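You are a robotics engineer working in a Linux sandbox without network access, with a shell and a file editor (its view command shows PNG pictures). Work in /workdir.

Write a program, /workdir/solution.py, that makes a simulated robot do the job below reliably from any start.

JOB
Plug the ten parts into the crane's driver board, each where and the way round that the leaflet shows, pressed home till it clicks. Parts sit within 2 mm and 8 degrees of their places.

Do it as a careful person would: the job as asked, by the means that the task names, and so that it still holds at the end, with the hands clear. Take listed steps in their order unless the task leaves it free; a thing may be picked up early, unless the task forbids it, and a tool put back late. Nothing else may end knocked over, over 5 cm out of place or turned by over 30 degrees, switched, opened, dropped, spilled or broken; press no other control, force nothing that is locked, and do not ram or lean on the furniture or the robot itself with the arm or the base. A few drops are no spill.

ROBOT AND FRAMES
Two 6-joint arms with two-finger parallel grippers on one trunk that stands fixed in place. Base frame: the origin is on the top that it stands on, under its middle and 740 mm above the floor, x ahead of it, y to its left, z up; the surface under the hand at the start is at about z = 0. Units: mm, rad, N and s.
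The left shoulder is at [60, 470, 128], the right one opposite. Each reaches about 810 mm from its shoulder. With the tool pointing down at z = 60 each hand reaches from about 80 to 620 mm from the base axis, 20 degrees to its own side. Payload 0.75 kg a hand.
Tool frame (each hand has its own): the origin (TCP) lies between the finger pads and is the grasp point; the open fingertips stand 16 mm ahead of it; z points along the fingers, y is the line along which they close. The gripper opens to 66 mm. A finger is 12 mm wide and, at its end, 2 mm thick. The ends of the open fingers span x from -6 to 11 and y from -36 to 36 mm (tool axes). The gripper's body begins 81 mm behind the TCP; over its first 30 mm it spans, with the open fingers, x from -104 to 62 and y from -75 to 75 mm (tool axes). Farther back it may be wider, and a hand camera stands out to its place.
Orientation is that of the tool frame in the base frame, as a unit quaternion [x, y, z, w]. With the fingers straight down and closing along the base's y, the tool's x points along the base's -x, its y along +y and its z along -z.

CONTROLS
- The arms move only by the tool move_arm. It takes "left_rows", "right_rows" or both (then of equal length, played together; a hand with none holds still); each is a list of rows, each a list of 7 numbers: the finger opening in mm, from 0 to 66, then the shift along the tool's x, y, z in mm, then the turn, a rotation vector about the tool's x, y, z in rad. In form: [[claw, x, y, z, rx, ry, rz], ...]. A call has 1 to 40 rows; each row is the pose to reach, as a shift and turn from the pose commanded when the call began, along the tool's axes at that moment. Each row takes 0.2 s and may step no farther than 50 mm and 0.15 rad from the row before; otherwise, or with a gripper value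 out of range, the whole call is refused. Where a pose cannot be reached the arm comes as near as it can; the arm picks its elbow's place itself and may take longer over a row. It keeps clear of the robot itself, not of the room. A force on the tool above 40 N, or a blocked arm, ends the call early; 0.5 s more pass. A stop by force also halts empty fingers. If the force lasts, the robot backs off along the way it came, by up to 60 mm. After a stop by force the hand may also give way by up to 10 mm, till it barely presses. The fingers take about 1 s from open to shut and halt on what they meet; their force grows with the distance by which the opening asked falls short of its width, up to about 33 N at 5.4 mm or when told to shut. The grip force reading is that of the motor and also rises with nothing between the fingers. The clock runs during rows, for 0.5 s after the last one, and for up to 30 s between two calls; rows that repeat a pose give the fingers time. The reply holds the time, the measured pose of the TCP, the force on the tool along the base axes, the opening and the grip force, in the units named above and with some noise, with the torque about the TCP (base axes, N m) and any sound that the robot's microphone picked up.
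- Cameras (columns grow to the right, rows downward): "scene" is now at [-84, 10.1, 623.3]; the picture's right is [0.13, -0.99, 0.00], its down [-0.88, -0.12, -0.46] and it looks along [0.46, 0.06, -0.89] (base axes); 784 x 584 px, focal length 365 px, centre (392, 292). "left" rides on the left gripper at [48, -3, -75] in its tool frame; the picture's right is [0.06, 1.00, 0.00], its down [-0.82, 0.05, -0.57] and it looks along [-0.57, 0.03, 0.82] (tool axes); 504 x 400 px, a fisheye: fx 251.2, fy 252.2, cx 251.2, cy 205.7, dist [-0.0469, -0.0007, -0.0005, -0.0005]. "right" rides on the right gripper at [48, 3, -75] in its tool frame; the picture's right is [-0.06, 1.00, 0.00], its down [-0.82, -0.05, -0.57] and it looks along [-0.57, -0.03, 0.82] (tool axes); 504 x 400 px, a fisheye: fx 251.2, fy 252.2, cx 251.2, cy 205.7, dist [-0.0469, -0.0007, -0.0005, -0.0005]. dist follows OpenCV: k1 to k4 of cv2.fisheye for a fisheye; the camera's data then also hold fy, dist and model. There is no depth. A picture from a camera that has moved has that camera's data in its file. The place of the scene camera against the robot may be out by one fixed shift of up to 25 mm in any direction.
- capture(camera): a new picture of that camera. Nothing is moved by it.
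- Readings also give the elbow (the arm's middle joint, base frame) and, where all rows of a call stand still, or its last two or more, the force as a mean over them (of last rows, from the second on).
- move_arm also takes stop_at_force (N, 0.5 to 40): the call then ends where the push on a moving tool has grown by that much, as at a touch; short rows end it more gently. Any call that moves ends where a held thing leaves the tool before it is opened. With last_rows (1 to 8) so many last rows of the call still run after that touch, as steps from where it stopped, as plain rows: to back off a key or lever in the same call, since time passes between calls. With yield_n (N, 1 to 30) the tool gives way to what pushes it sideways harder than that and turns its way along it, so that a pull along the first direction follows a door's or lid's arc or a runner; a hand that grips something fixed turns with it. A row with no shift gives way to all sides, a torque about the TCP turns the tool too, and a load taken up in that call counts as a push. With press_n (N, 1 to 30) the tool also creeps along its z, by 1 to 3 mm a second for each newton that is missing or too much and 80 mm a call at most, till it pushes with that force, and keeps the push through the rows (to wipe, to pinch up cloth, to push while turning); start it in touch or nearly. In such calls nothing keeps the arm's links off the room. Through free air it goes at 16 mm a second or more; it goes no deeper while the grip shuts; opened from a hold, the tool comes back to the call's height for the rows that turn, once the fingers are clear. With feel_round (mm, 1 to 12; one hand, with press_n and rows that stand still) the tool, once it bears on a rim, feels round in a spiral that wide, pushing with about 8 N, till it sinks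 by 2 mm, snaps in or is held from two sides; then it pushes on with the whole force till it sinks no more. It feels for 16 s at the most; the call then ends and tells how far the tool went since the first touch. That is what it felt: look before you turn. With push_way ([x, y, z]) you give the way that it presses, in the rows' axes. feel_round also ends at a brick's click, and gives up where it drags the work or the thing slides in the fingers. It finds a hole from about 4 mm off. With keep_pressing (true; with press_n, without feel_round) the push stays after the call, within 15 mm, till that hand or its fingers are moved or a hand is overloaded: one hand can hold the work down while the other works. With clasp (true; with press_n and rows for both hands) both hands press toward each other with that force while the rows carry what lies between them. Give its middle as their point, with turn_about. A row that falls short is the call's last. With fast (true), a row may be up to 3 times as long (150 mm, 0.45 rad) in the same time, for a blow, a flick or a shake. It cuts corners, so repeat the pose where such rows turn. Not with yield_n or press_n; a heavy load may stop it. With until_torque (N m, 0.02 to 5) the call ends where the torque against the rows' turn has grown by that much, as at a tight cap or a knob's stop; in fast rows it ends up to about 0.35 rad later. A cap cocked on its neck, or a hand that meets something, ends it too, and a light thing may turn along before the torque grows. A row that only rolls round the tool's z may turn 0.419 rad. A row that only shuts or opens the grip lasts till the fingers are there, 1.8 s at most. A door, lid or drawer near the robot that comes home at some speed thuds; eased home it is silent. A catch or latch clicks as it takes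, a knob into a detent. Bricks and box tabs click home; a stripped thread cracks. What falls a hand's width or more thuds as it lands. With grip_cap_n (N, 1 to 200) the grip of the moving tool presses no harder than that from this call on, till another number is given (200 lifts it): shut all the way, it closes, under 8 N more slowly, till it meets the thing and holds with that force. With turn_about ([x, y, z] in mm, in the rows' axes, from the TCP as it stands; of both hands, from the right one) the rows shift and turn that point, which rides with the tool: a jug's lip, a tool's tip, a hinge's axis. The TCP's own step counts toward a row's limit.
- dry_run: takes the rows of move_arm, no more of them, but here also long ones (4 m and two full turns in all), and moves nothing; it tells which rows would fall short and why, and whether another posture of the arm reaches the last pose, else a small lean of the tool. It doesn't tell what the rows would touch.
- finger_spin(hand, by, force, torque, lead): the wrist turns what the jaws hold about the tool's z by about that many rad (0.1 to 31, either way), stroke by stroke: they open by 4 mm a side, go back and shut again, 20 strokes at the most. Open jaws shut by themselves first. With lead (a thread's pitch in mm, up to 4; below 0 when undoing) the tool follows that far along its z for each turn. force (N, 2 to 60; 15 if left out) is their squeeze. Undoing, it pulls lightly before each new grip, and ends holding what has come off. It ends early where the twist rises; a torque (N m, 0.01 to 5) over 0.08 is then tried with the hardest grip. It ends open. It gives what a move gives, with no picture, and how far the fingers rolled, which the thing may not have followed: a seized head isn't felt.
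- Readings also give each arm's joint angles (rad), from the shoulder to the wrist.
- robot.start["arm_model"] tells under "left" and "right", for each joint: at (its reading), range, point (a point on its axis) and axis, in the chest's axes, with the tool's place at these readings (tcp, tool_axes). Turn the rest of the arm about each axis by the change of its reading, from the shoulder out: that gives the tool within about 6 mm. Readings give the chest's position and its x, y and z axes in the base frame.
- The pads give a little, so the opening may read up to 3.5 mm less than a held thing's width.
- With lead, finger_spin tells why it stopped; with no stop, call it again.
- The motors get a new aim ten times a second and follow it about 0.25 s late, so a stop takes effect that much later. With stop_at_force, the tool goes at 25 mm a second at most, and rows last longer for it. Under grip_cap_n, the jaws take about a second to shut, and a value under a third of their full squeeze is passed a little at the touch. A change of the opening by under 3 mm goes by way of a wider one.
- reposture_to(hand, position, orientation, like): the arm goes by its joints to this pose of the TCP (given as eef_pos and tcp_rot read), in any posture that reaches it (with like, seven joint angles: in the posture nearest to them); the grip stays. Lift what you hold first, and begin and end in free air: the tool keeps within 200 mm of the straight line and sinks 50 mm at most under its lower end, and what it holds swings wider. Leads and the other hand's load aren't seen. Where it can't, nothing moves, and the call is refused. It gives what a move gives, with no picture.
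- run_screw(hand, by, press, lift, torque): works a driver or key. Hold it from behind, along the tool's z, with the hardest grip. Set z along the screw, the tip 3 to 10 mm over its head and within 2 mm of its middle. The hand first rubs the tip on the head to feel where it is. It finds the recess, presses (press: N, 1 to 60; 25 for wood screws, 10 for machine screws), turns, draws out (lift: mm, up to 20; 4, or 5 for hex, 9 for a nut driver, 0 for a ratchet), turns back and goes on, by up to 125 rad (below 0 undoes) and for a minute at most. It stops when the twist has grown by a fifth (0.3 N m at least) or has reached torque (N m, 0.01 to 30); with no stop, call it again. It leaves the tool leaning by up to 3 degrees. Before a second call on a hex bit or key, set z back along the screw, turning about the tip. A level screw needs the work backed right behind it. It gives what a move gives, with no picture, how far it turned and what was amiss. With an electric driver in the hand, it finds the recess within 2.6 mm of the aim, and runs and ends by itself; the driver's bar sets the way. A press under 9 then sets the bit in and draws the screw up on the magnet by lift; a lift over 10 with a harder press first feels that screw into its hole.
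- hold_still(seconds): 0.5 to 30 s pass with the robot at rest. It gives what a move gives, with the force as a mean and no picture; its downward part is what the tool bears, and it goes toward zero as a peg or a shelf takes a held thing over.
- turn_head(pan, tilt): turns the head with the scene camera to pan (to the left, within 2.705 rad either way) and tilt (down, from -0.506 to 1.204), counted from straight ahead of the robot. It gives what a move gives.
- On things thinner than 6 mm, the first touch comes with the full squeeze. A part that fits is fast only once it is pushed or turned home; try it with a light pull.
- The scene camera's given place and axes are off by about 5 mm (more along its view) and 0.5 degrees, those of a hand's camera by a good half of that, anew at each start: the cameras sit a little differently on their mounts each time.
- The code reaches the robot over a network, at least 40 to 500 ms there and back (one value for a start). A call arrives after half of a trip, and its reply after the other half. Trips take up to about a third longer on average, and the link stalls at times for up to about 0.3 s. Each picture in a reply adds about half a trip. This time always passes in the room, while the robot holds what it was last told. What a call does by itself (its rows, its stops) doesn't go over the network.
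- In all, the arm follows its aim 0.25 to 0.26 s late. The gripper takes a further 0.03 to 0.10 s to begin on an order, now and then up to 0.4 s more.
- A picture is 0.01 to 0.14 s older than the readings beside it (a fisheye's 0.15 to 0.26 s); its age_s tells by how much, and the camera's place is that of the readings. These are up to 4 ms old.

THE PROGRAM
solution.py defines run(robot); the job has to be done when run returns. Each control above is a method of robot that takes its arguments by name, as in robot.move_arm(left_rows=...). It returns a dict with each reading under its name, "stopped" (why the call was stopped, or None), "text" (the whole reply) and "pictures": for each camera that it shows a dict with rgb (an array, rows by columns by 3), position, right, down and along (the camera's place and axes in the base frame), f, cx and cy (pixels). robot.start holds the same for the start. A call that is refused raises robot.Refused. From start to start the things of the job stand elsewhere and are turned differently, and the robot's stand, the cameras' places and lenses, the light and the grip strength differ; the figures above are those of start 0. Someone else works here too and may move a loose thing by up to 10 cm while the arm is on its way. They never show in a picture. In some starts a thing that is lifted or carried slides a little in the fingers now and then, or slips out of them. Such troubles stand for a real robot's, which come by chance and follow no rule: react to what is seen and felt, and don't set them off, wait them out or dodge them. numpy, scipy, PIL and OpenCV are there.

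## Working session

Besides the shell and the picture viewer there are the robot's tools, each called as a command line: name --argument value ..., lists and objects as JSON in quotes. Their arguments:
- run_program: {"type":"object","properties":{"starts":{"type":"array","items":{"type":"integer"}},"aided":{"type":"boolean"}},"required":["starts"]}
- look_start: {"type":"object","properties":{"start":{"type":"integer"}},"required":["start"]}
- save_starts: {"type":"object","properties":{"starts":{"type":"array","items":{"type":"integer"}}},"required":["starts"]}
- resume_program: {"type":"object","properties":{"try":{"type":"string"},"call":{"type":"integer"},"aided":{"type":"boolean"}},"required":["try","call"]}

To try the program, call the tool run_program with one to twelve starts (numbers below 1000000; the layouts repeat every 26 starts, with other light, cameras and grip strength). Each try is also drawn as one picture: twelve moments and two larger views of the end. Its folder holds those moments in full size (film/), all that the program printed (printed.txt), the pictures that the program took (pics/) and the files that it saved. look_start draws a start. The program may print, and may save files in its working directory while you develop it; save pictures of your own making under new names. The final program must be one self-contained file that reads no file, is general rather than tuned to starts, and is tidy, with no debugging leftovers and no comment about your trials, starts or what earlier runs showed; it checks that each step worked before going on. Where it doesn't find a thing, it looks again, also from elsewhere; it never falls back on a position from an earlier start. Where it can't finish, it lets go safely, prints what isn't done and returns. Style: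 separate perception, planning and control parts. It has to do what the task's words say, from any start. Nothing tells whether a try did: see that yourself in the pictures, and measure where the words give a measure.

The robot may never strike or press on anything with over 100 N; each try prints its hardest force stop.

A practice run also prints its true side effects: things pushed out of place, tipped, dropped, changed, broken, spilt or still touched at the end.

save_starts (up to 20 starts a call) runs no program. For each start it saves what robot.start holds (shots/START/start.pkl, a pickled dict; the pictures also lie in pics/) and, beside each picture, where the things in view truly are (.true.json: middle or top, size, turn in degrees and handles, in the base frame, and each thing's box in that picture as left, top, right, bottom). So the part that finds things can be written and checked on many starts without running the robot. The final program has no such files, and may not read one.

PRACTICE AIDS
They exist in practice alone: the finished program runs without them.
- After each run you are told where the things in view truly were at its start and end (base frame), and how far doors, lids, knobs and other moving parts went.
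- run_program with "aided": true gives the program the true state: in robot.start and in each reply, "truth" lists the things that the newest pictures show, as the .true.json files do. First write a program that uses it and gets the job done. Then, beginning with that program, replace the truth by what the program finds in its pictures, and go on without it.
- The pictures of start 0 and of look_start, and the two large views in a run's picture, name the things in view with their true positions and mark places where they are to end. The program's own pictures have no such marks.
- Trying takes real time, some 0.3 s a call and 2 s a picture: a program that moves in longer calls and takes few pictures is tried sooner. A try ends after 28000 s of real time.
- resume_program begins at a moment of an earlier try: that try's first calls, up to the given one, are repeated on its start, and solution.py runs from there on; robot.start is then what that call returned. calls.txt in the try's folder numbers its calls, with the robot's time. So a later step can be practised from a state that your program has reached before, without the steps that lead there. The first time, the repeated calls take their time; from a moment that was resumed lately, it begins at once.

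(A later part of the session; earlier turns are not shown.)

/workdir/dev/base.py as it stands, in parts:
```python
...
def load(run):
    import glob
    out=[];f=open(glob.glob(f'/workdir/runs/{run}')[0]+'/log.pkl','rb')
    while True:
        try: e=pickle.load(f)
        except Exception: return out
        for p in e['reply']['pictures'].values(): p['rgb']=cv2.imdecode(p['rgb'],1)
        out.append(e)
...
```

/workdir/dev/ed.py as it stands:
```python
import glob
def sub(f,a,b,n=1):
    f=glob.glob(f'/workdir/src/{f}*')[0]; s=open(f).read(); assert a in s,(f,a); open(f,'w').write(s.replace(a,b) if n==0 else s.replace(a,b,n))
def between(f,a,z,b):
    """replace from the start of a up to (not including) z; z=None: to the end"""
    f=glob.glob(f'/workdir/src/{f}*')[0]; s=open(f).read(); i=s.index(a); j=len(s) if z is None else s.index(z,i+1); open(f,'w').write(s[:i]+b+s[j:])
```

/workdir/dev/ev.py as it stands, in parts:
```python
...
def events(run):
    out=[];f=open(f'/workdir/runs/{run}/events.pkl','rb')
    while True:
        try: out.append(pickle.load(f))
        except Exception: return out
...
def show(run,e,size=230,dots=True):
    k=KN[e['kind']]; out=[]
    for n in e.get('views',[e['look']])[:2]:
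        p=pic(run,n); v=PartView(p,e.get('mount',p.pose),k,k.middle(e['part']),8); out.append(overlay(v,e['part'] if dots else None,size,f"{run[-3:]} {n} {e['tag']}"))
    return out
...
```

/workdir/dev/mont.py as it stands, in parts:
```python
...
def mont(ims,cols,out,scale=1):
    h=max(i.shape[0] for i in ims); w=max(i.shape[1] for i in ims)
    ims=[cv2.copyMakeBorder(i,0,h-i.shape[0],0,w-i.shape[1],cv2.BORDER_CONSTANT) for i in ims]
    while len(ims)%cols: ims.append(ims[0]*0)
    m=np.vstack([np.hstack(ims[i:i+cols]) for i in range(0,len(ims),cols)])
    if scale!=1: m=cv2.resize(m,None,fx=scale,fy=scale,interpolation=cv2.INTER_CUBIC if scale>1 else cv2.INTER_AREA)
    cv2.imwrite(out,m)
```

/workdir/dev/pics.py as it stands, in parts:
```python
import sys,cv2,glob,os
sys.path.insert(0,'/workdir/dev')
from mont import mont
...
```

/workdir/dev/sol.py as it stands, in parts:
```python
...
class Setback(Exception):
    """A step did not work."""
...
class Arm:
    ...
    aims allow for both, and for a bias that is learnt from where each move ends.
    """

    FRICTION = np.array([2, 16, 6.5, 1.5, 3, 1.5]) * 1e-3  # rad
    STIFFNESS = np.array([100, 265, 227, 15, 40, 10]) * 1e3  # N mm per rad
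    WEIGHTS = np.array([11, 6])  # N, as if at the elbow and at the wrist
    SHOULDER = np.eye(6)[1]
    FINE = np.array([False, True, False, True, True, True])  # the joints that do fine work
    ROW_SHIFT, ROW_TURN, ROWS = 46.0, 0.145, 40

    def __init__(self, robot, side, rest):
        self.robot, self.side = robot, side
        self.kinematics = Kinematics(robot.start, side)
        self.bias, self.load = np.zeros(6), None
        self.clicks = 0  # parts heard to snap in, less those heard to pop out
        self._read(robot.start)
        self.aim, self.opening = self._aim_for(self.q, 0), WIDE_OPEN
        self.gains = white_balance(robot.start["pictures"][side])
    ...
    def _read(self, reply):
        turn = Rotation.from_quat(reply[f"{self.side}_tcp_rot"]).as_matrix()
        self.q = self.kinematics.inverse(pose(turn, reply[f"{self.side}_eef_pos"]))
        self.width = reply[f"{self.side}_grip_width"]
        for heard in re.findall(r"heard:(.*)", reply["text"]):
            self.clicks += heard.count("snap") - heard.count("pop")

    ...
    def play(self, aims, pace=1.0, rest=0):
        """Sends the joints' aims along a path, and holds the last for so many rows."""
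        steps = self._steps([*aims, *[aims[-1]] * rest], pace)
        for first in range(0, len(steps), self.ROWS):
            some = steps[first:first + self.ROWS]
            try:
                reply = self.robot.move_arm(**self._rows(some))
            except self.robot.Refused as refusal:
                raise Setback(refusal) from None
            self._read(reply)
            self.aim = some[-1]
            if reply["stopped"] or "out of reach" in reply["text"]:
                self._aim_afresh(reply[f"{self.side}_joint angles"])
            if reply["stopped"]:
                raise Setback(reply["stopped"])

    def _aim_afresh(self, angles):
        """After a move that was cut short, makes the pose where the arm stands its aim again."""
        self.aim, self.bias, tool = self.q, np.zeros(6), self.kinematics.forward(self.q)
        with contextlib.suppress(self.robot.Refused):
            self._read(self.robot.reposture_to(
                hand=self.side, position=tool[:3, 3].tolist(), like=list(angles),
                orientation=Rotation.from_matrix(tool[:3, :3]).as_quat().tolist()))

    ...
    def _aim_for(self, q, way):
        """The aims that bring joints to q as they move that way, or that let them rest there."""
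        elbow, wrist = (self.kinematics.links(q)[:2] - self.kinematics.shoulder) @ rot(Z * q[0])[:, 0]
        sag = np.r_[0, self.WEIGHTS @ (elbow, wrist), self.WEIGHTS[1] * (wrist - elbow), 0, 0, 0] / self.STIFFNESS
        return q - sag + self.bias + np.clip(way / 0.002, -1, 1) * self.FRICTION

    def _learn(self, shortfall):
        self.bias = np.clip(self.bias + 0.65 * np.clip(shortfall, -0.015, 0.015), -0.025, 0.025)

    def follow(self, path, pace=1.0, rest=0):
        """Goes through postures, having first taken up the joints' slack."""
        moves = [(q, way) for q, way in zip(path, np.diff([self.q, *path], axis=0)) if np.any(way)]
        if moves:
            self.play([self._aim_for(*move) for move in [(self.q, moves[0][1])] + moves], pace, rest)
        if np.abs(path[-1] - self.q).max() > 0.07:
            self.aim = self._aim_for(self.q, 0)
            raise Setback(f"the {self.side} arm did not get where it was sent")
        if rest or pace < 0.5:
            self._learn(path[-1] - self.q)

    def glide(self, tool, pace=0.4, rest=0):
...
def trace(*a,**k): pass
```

```bash
cd /workdir && cat > /tmp/g.py <<'EOF'
import glob,re,numpy as np
B=[]
for f in sorted(glob.glob('runs/020*/trace.txt')+glob.glob('runs/026*/trace.txt')):
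    if '125' in f: continue
    for l in open(f):
        if ' glide ' in l:
            b=np.array(re.findall(r'\[([^\]]*)\]',l)[2].split(),float); B.append(b)
            if abs(b).max()>=20: print(f[5:18],l.strip())
B=np.array(B); print(len(B),np.percentile(abs(B),[50,90,99,100],axis=0))
EOF
python3 /tmp/g.py; cat > /tmp/e.py <<'EOF'
import sys; sys.path.insert(0,'/workdir/dev')
from ed import *
sub('40','''        self.width = reply[f"{self.side}_grip_width"]
''','''        self.angles, self.width = reply[f"{self.side}_joint angles"], reply[f"{self.side}_grip_width"]
''')
sub('40','self._aim_afresh(reply[f"{self.side}_joint angles"])','self._aim_afresh()')
sub('40','''    def _aim_afresh(self, angles):
        """After a move that was cut short, makes the pose where the arm stands its aim again."""''','''    def _aim_afresh(self):
        """Where the robot has changed the aim by itself, makes the pose where the arm stands the aim again."""''')
sub('40','like=list(angles)','like=list(self.angles)')
sub('40','''    ROW_SHIFT, ROW_TURN, ROWS = 46.0, 0.145, 40
''','''    MOST_BIAS = 0.025
    ROW_SHIFT, ROW_TURN, ROWS = 46.0, 0.145, 40
''')
sub('40','0.015), -0.025, 0.025)','0.015), -self.MOST_BIAS, self.MOST_BIAS)')
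sub('40','''            self.aim = self._aim_for(self.q, 0)
            raise Setback(f"the {self.side} arm did not get where it was sent")
        if rest or pace < 0.5:
            self._learn(path[-1] - self.q)
''','''            self._aim_afresh()
            raise Setback(f"the {self.side} arm did not get where it was sent")
        if rest or pace < 0.5:
            self._learn(path[-1] - self.q)
            if np.abs(self.bias).max() >= self.MOST_BIAS:
                trace("resync", self.bias * 1e3)  # dev
                self._aim_afresh()
''')
EOF
python3 /tmp/e.py && ./mk "only=['FUSE'],resume='026_start125',limit=250"
```

```text
020_start31/t 551 804s     glide [-0.61 1.97 1.33] [-0.45 -0.36 0.20] [2.00 -14.0 20.0 -4.0 -21.0 8.0]
020_start35/t 412 625s     glide [0.29 -1.43 0.03] [-0.32 -0.18 -0.43] [-0.00 -20.0 12.0 1.00 -11.0 -0.00]
835 [[ 1.    3.    3.    2.    3.    2.  ]
 [ 3.    7.    8.    6.    7.    6.  ]
 [ 5.66 12.66 13.   13.   11.   10.  ]
 [ 8.   20.   20.   19.   21.   17.  ]]
```

resume_program --try "026_start125" --call 1170

```text
start 125: the program ran to its end; ended at 1644 s after 71 calls; force stops 0; side effects: none; picture: runs/029_start125/film.png
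truly, at the start (base frame, mm): processor module middle [335.0, -160.0, 15.0], turned -5.0 degrees; amplifier module middle [384.0, -81.0, 18.0], turned 159.0 degrees; amplifier module middle [234.0, -94.0, 12.0], turned 175.0 degrees; display module middle [204.0, -228.0, 8.0], turned 147.0 degrees; plug-in relay middle [452.0, -52.0, 20.0], turned -21.0 degrees; plug-in relay middle [440.0, -201.0, 20.0], turned -159.0 degrees; flat fuse middle [483.0, -140.0, 3.0], turned 25.0 degrees; short terminal plug middle [326.0, -314.0, 11.0], turned -139.0 degrees; long terminal plug middle [266.0, -280.0, 11.0], turned -164.0 degrees; speed knob middle [497.0, -267.0, 8.0], turned 29.0 degrees; socketed circuit board middle [360.0, 125.0, 17.0], turned -90.0 degrees; antistatic parts board middle [360.0, -135.0, 6.0], turned -90.0 degrees; leaflet middle [616.0, 38.0, 133.0], turned -88.0 degrees; blue club t-shirt middle [305.0, -415.0, 31.0], its own corners (two of the hem, then the upper outer ends) [[301.0, -411.0, 31.0], [307.0, -429.0, 1.0], [326.0, -358.0, 1.0], [361.0, -509.0, 1.0]], the middle of its top edge [374.0, -419.0, 2.0], 19% lying open
truly, at the end (base frame, mm): processor module middle [332.0, 186.0, 29.0], turned -90.0 degrees; amplifier module middle [332.0, 137.0, 32.0], turned -90.0 degrees; amplifier module middle [332.0, 103.0, 32.0], turned -90.0 degrees; display module middle [360.0, 59.0, 28.0], turned -90.0 degrees; plug-in relay middle [396.0, 131.0, 34.0], turned 90.0 degrees; plug-in relay middle [396.0, 99.0, 34.0], turned -90.0 degrees; flat fuse middle [402.0, 167.0, 30.0], turned 90.0 degrees; short terminal plug middle [402.0, 201.0, 31.0], turned -90.0 degrees; long terminal plug middle [404.0, 57.0, 31.0], turned -90.0 degrees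; speed knob middle [318.0, 57.0, 34.0], turned 135.0 degrees; blue club t-shirt middle [305.0, -415.0, 31.0], its own corners (two of the hem, then the upper outer ends) [[301.0, -411.0, 31.0], [307.0, -429.0, 1.0], [326.0, -358.0, 1.0], [361.0, -509.0, 1.0]], the middle of its top edge [374.0, -419.0, 2.0], 19% lying open; socketed circuit board middle [360.0, 125.0, 17.0], turned -90.0 degrees; yellow duster middle [285.0, 658.0, 16.0], its own corners [[376.0, 755.0, 18.0], [364.0, 699.0, 16.0], [195.0, 579.0, 1.0], [239.0, 732.0, 1.0]], 33% lying open; antistatic parts board middle [382.0, -117.0, 6.0], turned -88.0 degrees; blue bench towel middle [145.0, 690.0, 16.0], its own corners [[125.0, 685.0, 1.0], [77.0, 613.0, 2.0], [191.0, 600.0, 1.0], [194.0, 841.0, 1.0]], 39% lying open
seated 10 cpu 4
```

```bash
cd /workdir && ./tr 029_start125 0 9999 | grep -v dry
```

```text
resumed /workdir/runs/026_start125/state_1170.pkl
1170 0s ===== FUSE cpu 1
1173 1560s resync [4.0 25.0 11.4 7.8 -25.0 -1.09]
1177 1564s examine flat fuse right [484 -142 8.0] [487 -139 3.4] [-0.00 1.00 -0.00] 0.53 0.14
1179 1564s plan right [206 20.0 2.35] [0.00 1.00 0.00] w 18.9 along [-0.00 -1.00 -0.00] [-0.00 0.00 -1.00]
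1181 1569s hover [0.79 -0.02 0.01] 0.58 0.69
1186 1575s at grasp [2.60 -1.12 -0.30] 0.34 32.9
1188 1576s   readings 0.45 0.45 0.40 0.53 0.41
1188 1576s held 17.7 [-1.04 -0.39 -0.09]
1195 1588s put [-0.39 0.89 0.98]
1206 1601s resync [-8.6 -25.0 0.75 25.0 -0.39 -17.7]
1208 1602s examine flat fuse left [204 24.0 8.0] [206 19.9 2.10] [-0.00 1.00 -0.00] 0.69 0.17
1210 1602s plan left final [0.00 -0.00 1.00] w 19 along [0.00 -0.77 -0.64] [0.55 -0.33 -0.77]
1214 1613s hover [-0.01 -0.44 -0.00] 0.01 0.43
1219 1618s at grasp [0.76 1.01 -0.34] 0.84 33
1221 1620s   readings 0.43 0.43 0.70 0.57 0.34
1221 1620s held 17.7 [0.30 0.10 0.20]
1228 1628s   readings 0.92 0.92 0.90 0.65 0.42
1228 1628s held 17.7 [0.02 -0.00 -0.01]
1234 1635s peck [0.00 0.00] [0.42 -0.91 -3.9] 0
1240 1641s seat [0.23 -0.12 0.67] 1.64 1.09 0.60 1.09
1241 1644s end cpu 4
```

```bash
cd /workdir && cat > /tmp/t.py <<'EOF'
import pickle,numpy as np,sol
np.set_printoptions(precision=3,suppress=True,linewidth=200)
for n in (799,865,1170): print(n,pickle.load(open(f'/workdir/runs/026_start125/state_{n}.pkl','rb'))['arms']['left']['bias']*1e3)
f=open('/workdir/runs/029_start125/log.pkl','rb')
while True:
    try: e=pickle.load(f)
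    except Exception: break
    if 1199<=e['n']<=1208 and e['call'] in('move_arm','reposture_to'):
        print(e['n'],e['call'],' | '.join(l for l in e['reply']['text'].split('\n') if l.startswith(('left_eef','left_ft','left_joint'))))
EOF
./py /tmp/t.py; W=170 ./tr 026_start125 845 866 all; ./py dev/ev.py 026_start123:366-378,399-412 026_start124:206-215,237-240 026_start127:290-317; W=150 ./tr 026_start127 286 318 all
```

```text
799 [ -4.604 -23.067  -0.976   5.457   3.761  -0.665]
865 [ -3.64  -20.182   2.461  10.746   2.243  -0.731]
1170 [ -3.64  -20.182   2.461  10.746   2.243  -0.731]
1199 move_arm left_eef_pos: [286.8, 383.6, 149.8] | left_ft_force: [-0.8, -1.4, -0.1] | left_joint angles: [0.375, -0.344, 0.0, 2.187, -0.016, 1.304, -0.021]
1202 move_arm left_eef_pos: [213.5, 17.5, 68.1] | left_ft_force: [-4.7, 13.4, 1.7] | left_joint angles: [1.143, 0.307, 0.0, 1.77, 0.361, 0.754, -0.939]
1206 move_arm left_eef_pos: [210.5, 14.8, 79.8] | left_ft_force: [4.5, -17.3, -1.8] | left_joint angles: [1.372, 0.281, 0.0, 1.787, -0.443, 0.738, 0.983]
1207 reposture_to left_eef_pos: [209.9, 15.1, 78.7] | left_ft_force: [0.3, 0.2, 4.7] | left_joint angles: [1.372, 0.281, 0.0, 1.787, -0.44, 0.738, 0.983]
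845 1068s     lower 2.50 [-0.54 0.93 2.13] [-0.03 0.08 -0.28] [-6.0 -18.0 8.0 14.0 -10.0 -10.0] [-0.00 16.0 2.00 2.00 -4.0 -3.0]
846 1069s     lower 0 [0.61 -2.49 2.07] [-0.90 -0.20 0.15] [-6.0 -16.0 8.0 15.0 -3.0 -8.0] [-0.00 18.0 3.0 1.00 -2.00 1.00]
847 1070s     lower -1.07 [0.61 -1.84 0.99] [-0.74 -0.20 0.15] [-6.0 -16.0 8.0 15.0 3.0 -7.0] [-0.00 21.0 1.00 0.00 -1.00 1.00]
847 1070s at grasp [-1.64 0.55 -1.03] 0.99 33
849 1071s   readings 1.05 1.05 0.82 0.42 0.36
849 1071s held 17.7 [0.05 0.11 -0.00]
851 1073s dry 1 [308 48.2 80] every row is in reach
853 1075s   readings 0.81 0.81 0.57 0.40 0.25
853 1075s held 17.7 [-0.06 -0.14 -0.01]
853 1075s board 24 [-0.01 -0.09 -0.02]
854 1076s     glide [-0.42 0.11 2.33] [-0.71 -0.36 0.05] [-4.0 -16.0 8.0 12.0 -5.0 -5.0]
855 1078s     lower 6 [-0.29 0.79 5.1] [-0.28 -0.09 0.10] [-4.0 -17.0 8.0 11.0 -7.0 -4.0] [-1.00 19.0 1.00 2.00 4.0 -1.00]
856 1078s     lower 4 [0.61 -0.73 4.8] [-0.65 -0.28 0.11] [-4.0 -16.0 8.0 11.0 -5.0 -2.00] [-1.00 16.0 1.00 0.00 -2.00 0.00]
857 1079s     lower 2 [0.43 -1.11 3.3] [-0.65 -0.28 0.12] [-4.0 -14.0 8.0 11.0 -2.00 -1.00] [-0.00 17.0 1.00 -2.00 -0.00 2.00]
858 1080s     lower -3.5 [0.24 -0.25 -2.82] [-0.22 -0.00 0.15] [-4.0 -14.0 8.0 11.0 -1.00 1.00] [-1.00 19.0 -2.00 2.00 1.00 -0.00]
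858 1080s peck [0.00 0.00] [0.24 -0.25 -2.82] 0
859 1082s   press 7 [-0.27 0.40 3.0] [0.10 0.08 0.01] 0
860 1082s   press 12 [-0.24 -0.12 -0.57] [-0.00 0.13 -0.06] 1
863 1086s released 1
865 1088s seat [-0.07 0.18 0.60] 0.82 -0.16 0.29 -0.16
865 1088s ===== FUSE cpu 82
286 416s   press 12 [-3.0 1.32 -1.03] [-1.16 1.25 1.49] 0
289 419s   readings -0.37 -0.37 -0.04 0.21 0.34
289 419s held 17.8 [0.00 0.00 0.00]
289 419s board 8 [0.20 -0.33 -0.01]
290 421s     glide [-0.29 -0.13 -0.27] [-1.02 -0.30 0.24] [-1.00 -6.0 1.00 14.0 1.00 -11.0]
291 422s     lower 6 [-0.36 -0.20 5.2] [-0.21 -0.34 -0.17] [-1.00 -7.0 1.00 15.0 2.00 -14.0] [1.00 14.0 4.0 -15.0 -5.0 16.0]
292 422s     lower 4 [0.49 -0.50 4.8] [-0.36 -0.66 0.02] [-1.00 -6.0 1.00 12.0 3.0 -10.0] [3.0 16.0 3.0 -4.0 -3.0 5.0]
293 423s     lower 2 [0.96 -0.32 2.77] [-0.23 -0.78 0.08] [-1.00 -6.0 1.00 5.0 2.00 -2.00] [3.0 16.0 2.00 -6.0 -2.00 7.0]
294 424s     lower -3.5 [0.75 0.46 -3.3] [0.29 -0.39 0.05] [-1.00 -7.0 1.00 -0.00 0.00 2.00] [2.00 17.0 1.00 -1.00 -1.00 1.00]
294 424s peck [0.00 0.00] [0.75 0.46 -3.3] 0
295 426s   press 7 [-0.55 0.70 2.20] [0.07 0.09 0.58] 0
296 426s   press 12 [-3.5 1.69 -2.51] [-0.47 1.39 1.63] 0
299 429s   readings -0.20 -0.20 0.02 0.24 0.30
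299 429s held 17.8 [-0.03 0.07 -0.03]
299 429s board 9 [-0.12 0.40 -0.17]
300 431s     glide [0.17 -1.10 -0.95] [-0.58 -0.31 0.10] [1.00 -7.0 1.00 7.0 -1.00 -1.00]
301 432s     lower 6 [-1.18 0.77 4.4] [0.38 0.18 -0.50] [1.00 -8.0 1.00 14.0 -2.00 -11.0] [-1.00 18.0 2.00 -12.0 6.0 7.0]
302 432s     lower 4 [0.79 -0.01 3.5] [-0.05 -0.34 -0.15] [1.00 -11.0 1.00 7.0 -2.00 -7.0] [-1.00 15.0 2.00 -3.0 -1.00 2.00]
303 433s     lower 2 [0.11 -1.88 2.79] [-0.35 -0.14 -0.38] [1.00 -9.0 1.00 5.0 2.00 -6.0] [-0.00 16.0 3.0 1.00 -2.00 -2.00]
304 434s     lower -3.5 [0.01 -0.31 -3.2] [0.09 0.30 0.17] [1.00 -9.0 1.00 4.0 3.0 -2.00] [-1.00 17.0 3.0 7.0 -1.00 -6.0]
304 434s peck [0.00 0.00] [0.01 -0.31 -3.2] 0
305 436s   press 7 [-1.50 0.32 1.99] [-0.09 0.85 0.59] 0
306 437s   press 12 [-4.0 1.43 -2.37] [-0.49 2.13 1.20] 0
309 439s   readings 0.06 0.06 0.37 0.28 0.31
309 439s held 17.8 [0.03 0.04 0.01]
309 439s board 9 [0.16 -0.30 0.08]
310 441s     glide [-0.32 0.38 -0.33] [-0.52 -0.51 0.12] [1.00 -6.0 2.00 8.0 -2.00 -7.0]
311 442s     lower 6 [-0.60 0.40 5.5] [-0.40 -0.45 -0.04] [1.00 -6.0 2.00 13.0 -3.0 -12.0] [-1.00 18.0 0.00 -17.0 3.0 20.0]
312 443s     lower 4 [-0.02 -1.53 4.3] [-0.66 -0.64 -0.25] [1.00 -5.0 2.00 11.0 1.00 -11.0] [0.00 16.0 0.00 -2.00 -2.00 1.00]
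313 444s     lower 2 [0.34 -1.23 2.61] [-0.50 -0.63 -0.31] [1.00 -5.0 2.00 7.0 4.0 -9.0] [-1.00 17.0 -0.00 -1.00 2.00 0.00]
314 445s     lower -3.5 [0.42 0.28 -4.2] [-0.24 -0.22 0.43] [1.00 -5.0 2.00 4.0 3.0 -1.00] [-2.00 14.0 -0.00 1.00 -0.00 2.00]
314 445s peck [0.00 0.00] [0.42 0.28 -4.2] 0
315 446s   press 7 [0.23 1.51 0.07] [-0.27 0.13 0.79] 0
316 447s   press 12 [-1.61 1.71 -2.76] [-1.16 1.08 1.83] 0
317 448s PRINT FUSE: the flat fuse does not go in
```

View /tmp/a.png

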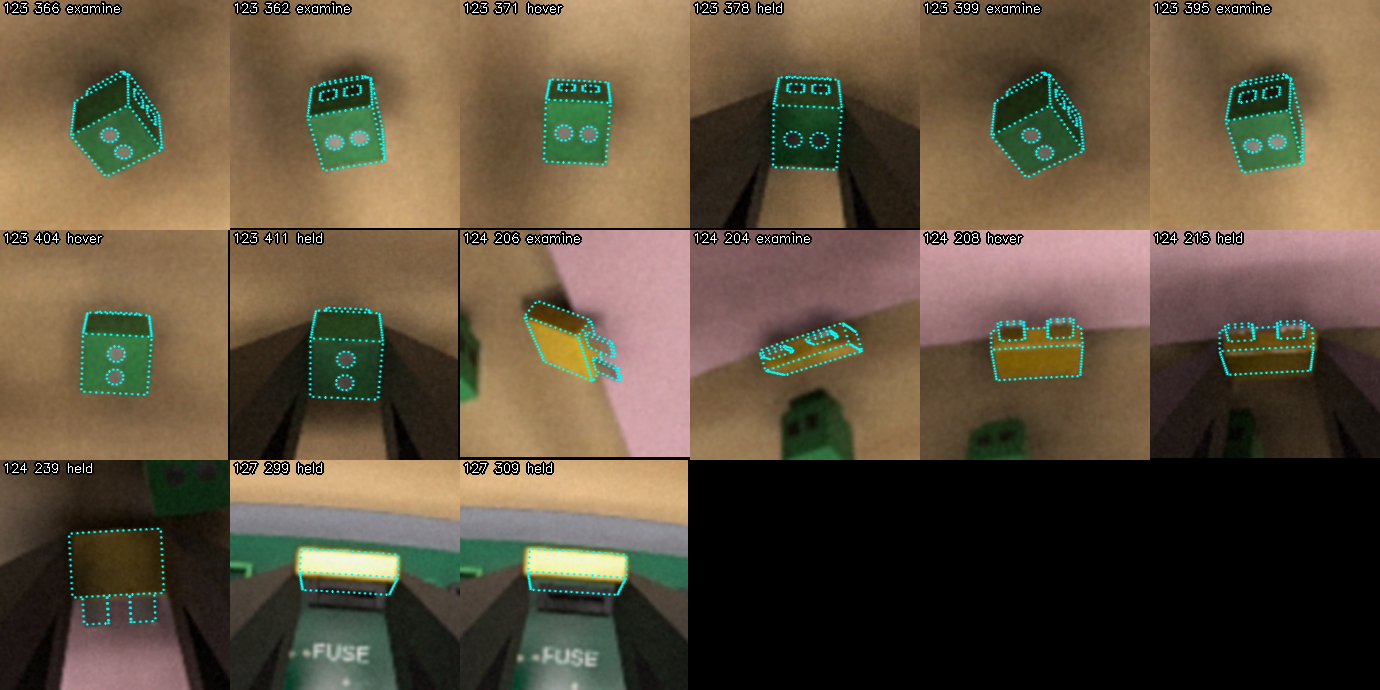

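```bash
cd /workdir && W=150 ./tr 026_start127 255 287 all; cat > /tmp/t.py <<'EOF'
from ev import *
ims=[]
for e in events('026_start127'):
    if e['tag'] in('held','hover') and 255<e['n']<352: ims+=show('026_start127',e,300,False)+show('026_start127',e,300)
mont(ims,6,'/tmp/a.png')
EOF
./py /tmp/t.py
```

```text
256 369s seat [0.07 -0.01 0.17] 1.01 0.51 0.46 -0.06
256 369s ===== FUSE cpu 38
262 378s examine flat fuse right [292 -142 8.0] [290 -145 8.7] [0.00 1.00 0.00] 0.52 0.27
267 390s examine flat fuse left [294 -147 8.7] [290 -147 8.5] [-0.00 1.00 -0.00] 0.46 0.14
267 390s plan left final [0.00 -0.00 1.00] w 19 along [-0.00 -0.64 -0.77] [-0.20 -0.74 -0.64]
269 396s hover [-0.31 0.20 0.06] 0.19 0.56
271 398s     glide [-0.58 -0.91 1.13] [-0.05 -0.44 -0.25] [3.0 -3.0 5.0 -9.0 -4.0 6.0]
272 399s     lower 5 [0.20 1.30 3.9] [0.37 -0.05 -0.02] [3.0 -2.00 5.0 -19.0 -5.0 13.0] [-1.00 16.0 2.00 21.0 -2.00 -19.0]
273 400s     lower 2.50 [0.39 -0.18 2.02] [-0.19 -0.02 0.13] [3.0 -3.0 5.0 -18.0 -4.0 13.0] [-0.00 16.0 -0.00 1.00 1.00 -2.00]
274 401s     lower -3 [0.12 -0.90 1.23] [-0.42 0.04 0.04] [3.0 -4.0 5.0 -11.0 -2.00 7.0] [-0.00 22.0 1.00 -6.0 -6.0 9.0]
274 401s at grasp [-1.36 0.32 -0.17] 1.23 33
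276 403s   readings 0.85 0.85 0.87 0.51 0.51
276 403s held 17.8 [-0.44 -0.46 0.16]
279 409s   readings 1.16 1.16 1.18 0.58 0.62
279 409s held 17.8 [-0.05 0.14 -0.07]
279 409s board 6 [0.09 0.15 0.10]
280 411s     glide [-0.39 1.35 0.20] [-0.87 -0.53 0.16] [1.00 -6.0 0.00 7.0 -1.00 -6.0]
281 412s     lower 6 [-0.17 -0.12 5.7] [-0.67 -0.56 0.14] [1.00 -6.0 0.00 8.0 0.00 -4.0] [2.00 14.0 4.0 -9.0 -8.0 12.0]
282 413s     lower 4 [-0.04 -0.11 3.3] [-0.34 -0.44 -0.09] [1.00 -8.0 0.00 7.0 1.00 -4.0] [1.00 16.0 4.0 2.00 -1.00 -2.00]
283 413s     lower 2 [0.09 0.65 0.91] [-0.15 -0.32 0.11] [1.00 -10.0 0.00 6.0 -1.00 -2.00] [0.00 15.0 4.0 2.00 -1.00 -1.00]
284 414s     lower -3.5 [-0.04 0.06 -2.55] [0.08 -0.16 -0.16] [1.00 -10.0 0.00 6.0 -1.00 -5.0] [1.00 19.0 4.0 3.0 -3.0 -4.0]
284 414s peck [0.00 0.00] [-0.04 0.06 -2.55] 0
285 415s   press 7 [-0.74 0.88 1.70] [-0.30 0.21 0.57] 0
286 416s   press 12 [-3.0 1.32 -1.03] [-1.16 1.25 1.49] 0
```

View /tmp/a.png

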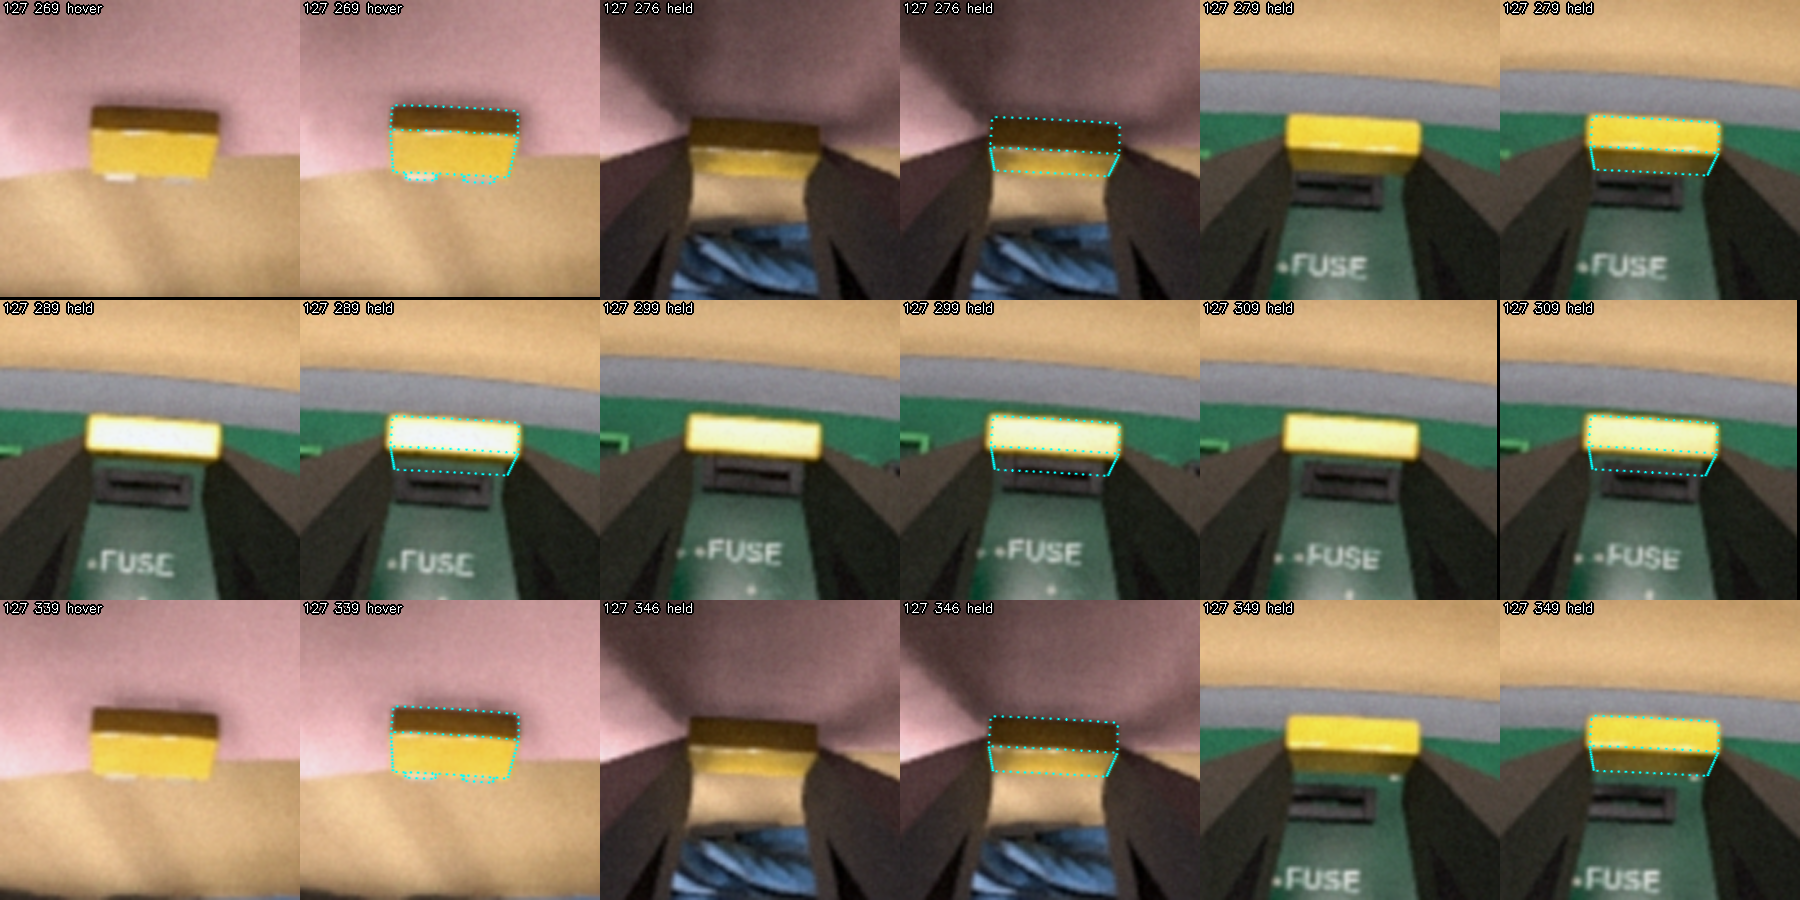

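```bash
cd /workdir && cat > /tmp/g.py <<'EOF'
import glob,re,sys
import numpy as np
for f in sorted(sum((glob.glob(f'runs/{r}*/trace.txt') for r in sys.argv[1:]),[])):
    cur='';out=[]
    for l in open(f):
        if '=====' in l: cur=l.split('=====')[1].split('cpu')[0].strip()
        if cur!='FUSE': continue
        g=[np.array(x.split(),float) for x in re.findall(r'\[([^\]]*)\]',l)]
        s=lambda v:','.join('%.1f'%x for x in v)
        if 'plan left final' in l: out.append('|z%.2f'%g[-1][2])
        if ' peck ' in l: out.append('k(%s)%s'%(s(g[1]),'*'*int(l.split()[-1])))
        if ' press ' in l: out.append('p%s(%s)%s'%(l.split()[3],s(g[0]),'*'*int(l.split()[-1])))
    print(f[5:8],f.split('start')[1].split('/')[0],' '.join(out)[:230])
EOF
cp /tmp/g.py dev/fusestat.py; python3 /tmp/g.py 019 020 026; grep -n "FUSE" src/11_board_model.py | cut -c1-150; sed -n '/^class Socket/,/^SOCKETS/p' src/11_board_model.py
```

```text
019 1 |z-0.64 k(-0.7,0.0,-3.6) p7(-2.5,0.9,-0.9) p12(-2.5,0.1,-1.9)*
019 21 
019 22 |z-0.77 k(-0.3,-0.6,-4.6) p7(-0.3,0.2,0.3)*
019 23 |z-0.64 k(-0.9,-0.5,-4.0) p7(-2.1,0.2,-0.7)*
019 24 |z-0.77 |z-0.64 k(1.3,-0.6,-0.7) k(0.1,0.4,-0.9) k(-0.5,-0.5,-1.5) k(0.3,-0.1,-0.7) k(-1.0,0.2,-4.6) p7(-1.6,0.5,0.2)*
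019 25 |z-0.64 k(0.8,-0.8,0.1) k(-0.8,0.1,-2.8) p7(-1.6,0.4,1.0)*
019 29 |z-0.64 k(0.3,0.4,-4.0) p7(0.1,0.5,0.3)*
019 30 |z-0.64 |z-0.77 k(1.2,-2.5,-0.4) k(-0.8,-0.4,-2.9) p7(-2.0,-0.2,0.8)*
019 41 |z-0.77 k(-0.1,-0.1,-3.6) p7(-0.9,-0.3,0.1)*
019 42 |z-0.77 k(0.1,0.1,-4.1) p7(-0.3,-0.2,0.8)*
019 44 |z-0.77 k(1.2,-2.0,-2.0) k(-1.1,0.8,-3.4) p7(-1.6,1.2,-0.5)*
019 6 |z-0.64 k(1.2,-1.2,-0.5) k(-0.1,0.9,-0.5) k(0.2,-2.5,-0.5) k(-1.0,-0.2,-4.5) p7(-1.8,0.3,0.6)*
020 26 |z-0.64 k(1.0,-1.9,-1.0) k(0.1,0.9,-2.5) p7(-1.7,1.4,1.2) p12(-2.0,1.2,0.4)*
020 28 |z-0.64 k(1.4,-1.7,0.0) k(0.5,0.0,-3.7) p7(-0.2,-0.4,1.0)*
020 31 |z-0.64 k(1.5,-0.1,-0.5) k(-0.6,-1.5,-3.4) p7(-1.4,-1.0,0.7)*
020 33 |z-0.64 k(-0.4,0.2,-2.8) p7(-0.6,0.0,2.0)*
020 34 |z-0.77 k(-0.7,0.1,-5.5) p7(-0.4,-0.3,-0.5)*
020 35 |z-0.77 k(0.0,-0.3,-4.0) p7(-0.8,0.1,-0.1)*
020 36 |z-0.77 |z-0.64 k(1.0,-0.7,0.8) k(-1.2,-0.9,-2.9) p7(-1.7,-1.1,1.6)*
020 38 |z-0.77 k(0.4,-0.1,-5.3)*
020 40 |z-0.64 k(1.3,-1.2,-1.3) k(1.2,-0.8,-1.3) k(-1.4,0.9,-0.1) k(0.1,0.2,-0.7) k(-0.5,-0.4,-0.7) k(1.4,-0.1,-0.3) k(0.6,-0.6,-1.9) k(-0.3,0.2,-4.0) p7(-2.1,0.6,0.2)*
020 46 |z-0.77 k(-0.6,-0.4,-3.5) p7(-1.9,0.3,-0.4) p12(-2.4,-0.4,-1.4)*
020 47 |z-0.77 k(0.3,-0.6,-3.8) p7(-0.5,-0.1,0.1)*
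020 67 |z-0.64 k(1.0,-0.1,-1.9) k(0.3,-0.4,-2.2) k(1.1,1.0,-2.0) k(-0.9,0.3,-5.5) p7(-1.1,0.5,-0.7)*
026 116 |z-0.77 k(1.5,-1.8,-0.3) k(1.1,-1.2,-0.3) k(0.1,0.1,-4.3) p7(-1.3,-0.4,0.2)*
026 117 |z-0.77 k(0.1,0.4,-4.1) p7(-1.1,1.2,-0.6)*
026 118 |z-0.64 k(-1.0,-0.9,-3.2) p7(-1.7,-1.4,1.8)*
026 119 |z-0.64 k(1.0,-2.0,-0.2) k(-0.8,-0.5,-3.0) p7(-2.5,-0.5,1.1)*
026 120 |z-0.77 k(1.1,-1.0,-0.4) k(0.1,-0.5,-4.5) p7(-1.1,0.0,0.2)*
026 121 |z-0.77 k(0.6,-0.9,-3.8) p7(-0.0,-0.2,0.3)*
026 122 |z-0.64 k(1.6,-1.2,-1.9) k(-1.0,1.2,-5.6) p7(-1.4,0.8,-0.5)*
026 123 |z-0.64 k(1.2,-1.2,-0.5) k(-0.3,-0.2,-2.7) p7(-1.2,0.3,1.3)*
026 124 |z-0.77 k(0.2,0.8,-3.4) p7(-0.8,0.5,0.8)*
026 125 
026 126 |z-0.77 k(-0.8,0.2,-4.3) p7(-1.0,-0.0,0.3)*
026 127 |z-0.64 k(-0.0,0.1,-2.5) p7(-0.7,0.9,1.7) p12(-3.0,1.3,-1.0) k(0.8,0.5,-3.3) p7(-0.6,0.7,2.2) p12(-3.5,1.7,-2.5) k(0.0,-0.3,-3.2) p7(-1.5,0.3,2.0) p12(-4.0,1.4,-2.4) k(0.4,0.3,-4.2) p7(0.2,1.5,0.1) p12(-1.6,1.7,-2.8) |z-0.64 k(-0.
72:    Socket("FUSE", FUSE, (-42, 42), (20, 7.5)),
class Socket:
    """A place on the board. The socket is a block of that size, with its mouth on top."""
    label: str
    kind: Kind
    at: tuple
    size: tuple
    mouth: float = 7.0
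    depth: float = 6.0

    def seat(self, lift=0.0):
        """The pose on the board of a part that is home, or so far above."""
        return pose(shift=(*self.at, self.mouth - self.depth + lift))

    def block(self):
        half = np.divide(self.size, 2)
        return pose(shift=(*self.at, 0)), np.r_[-half, 0], np.r_[half, self.mouth]


SOCKETS = (  # in the leaflet's order
```

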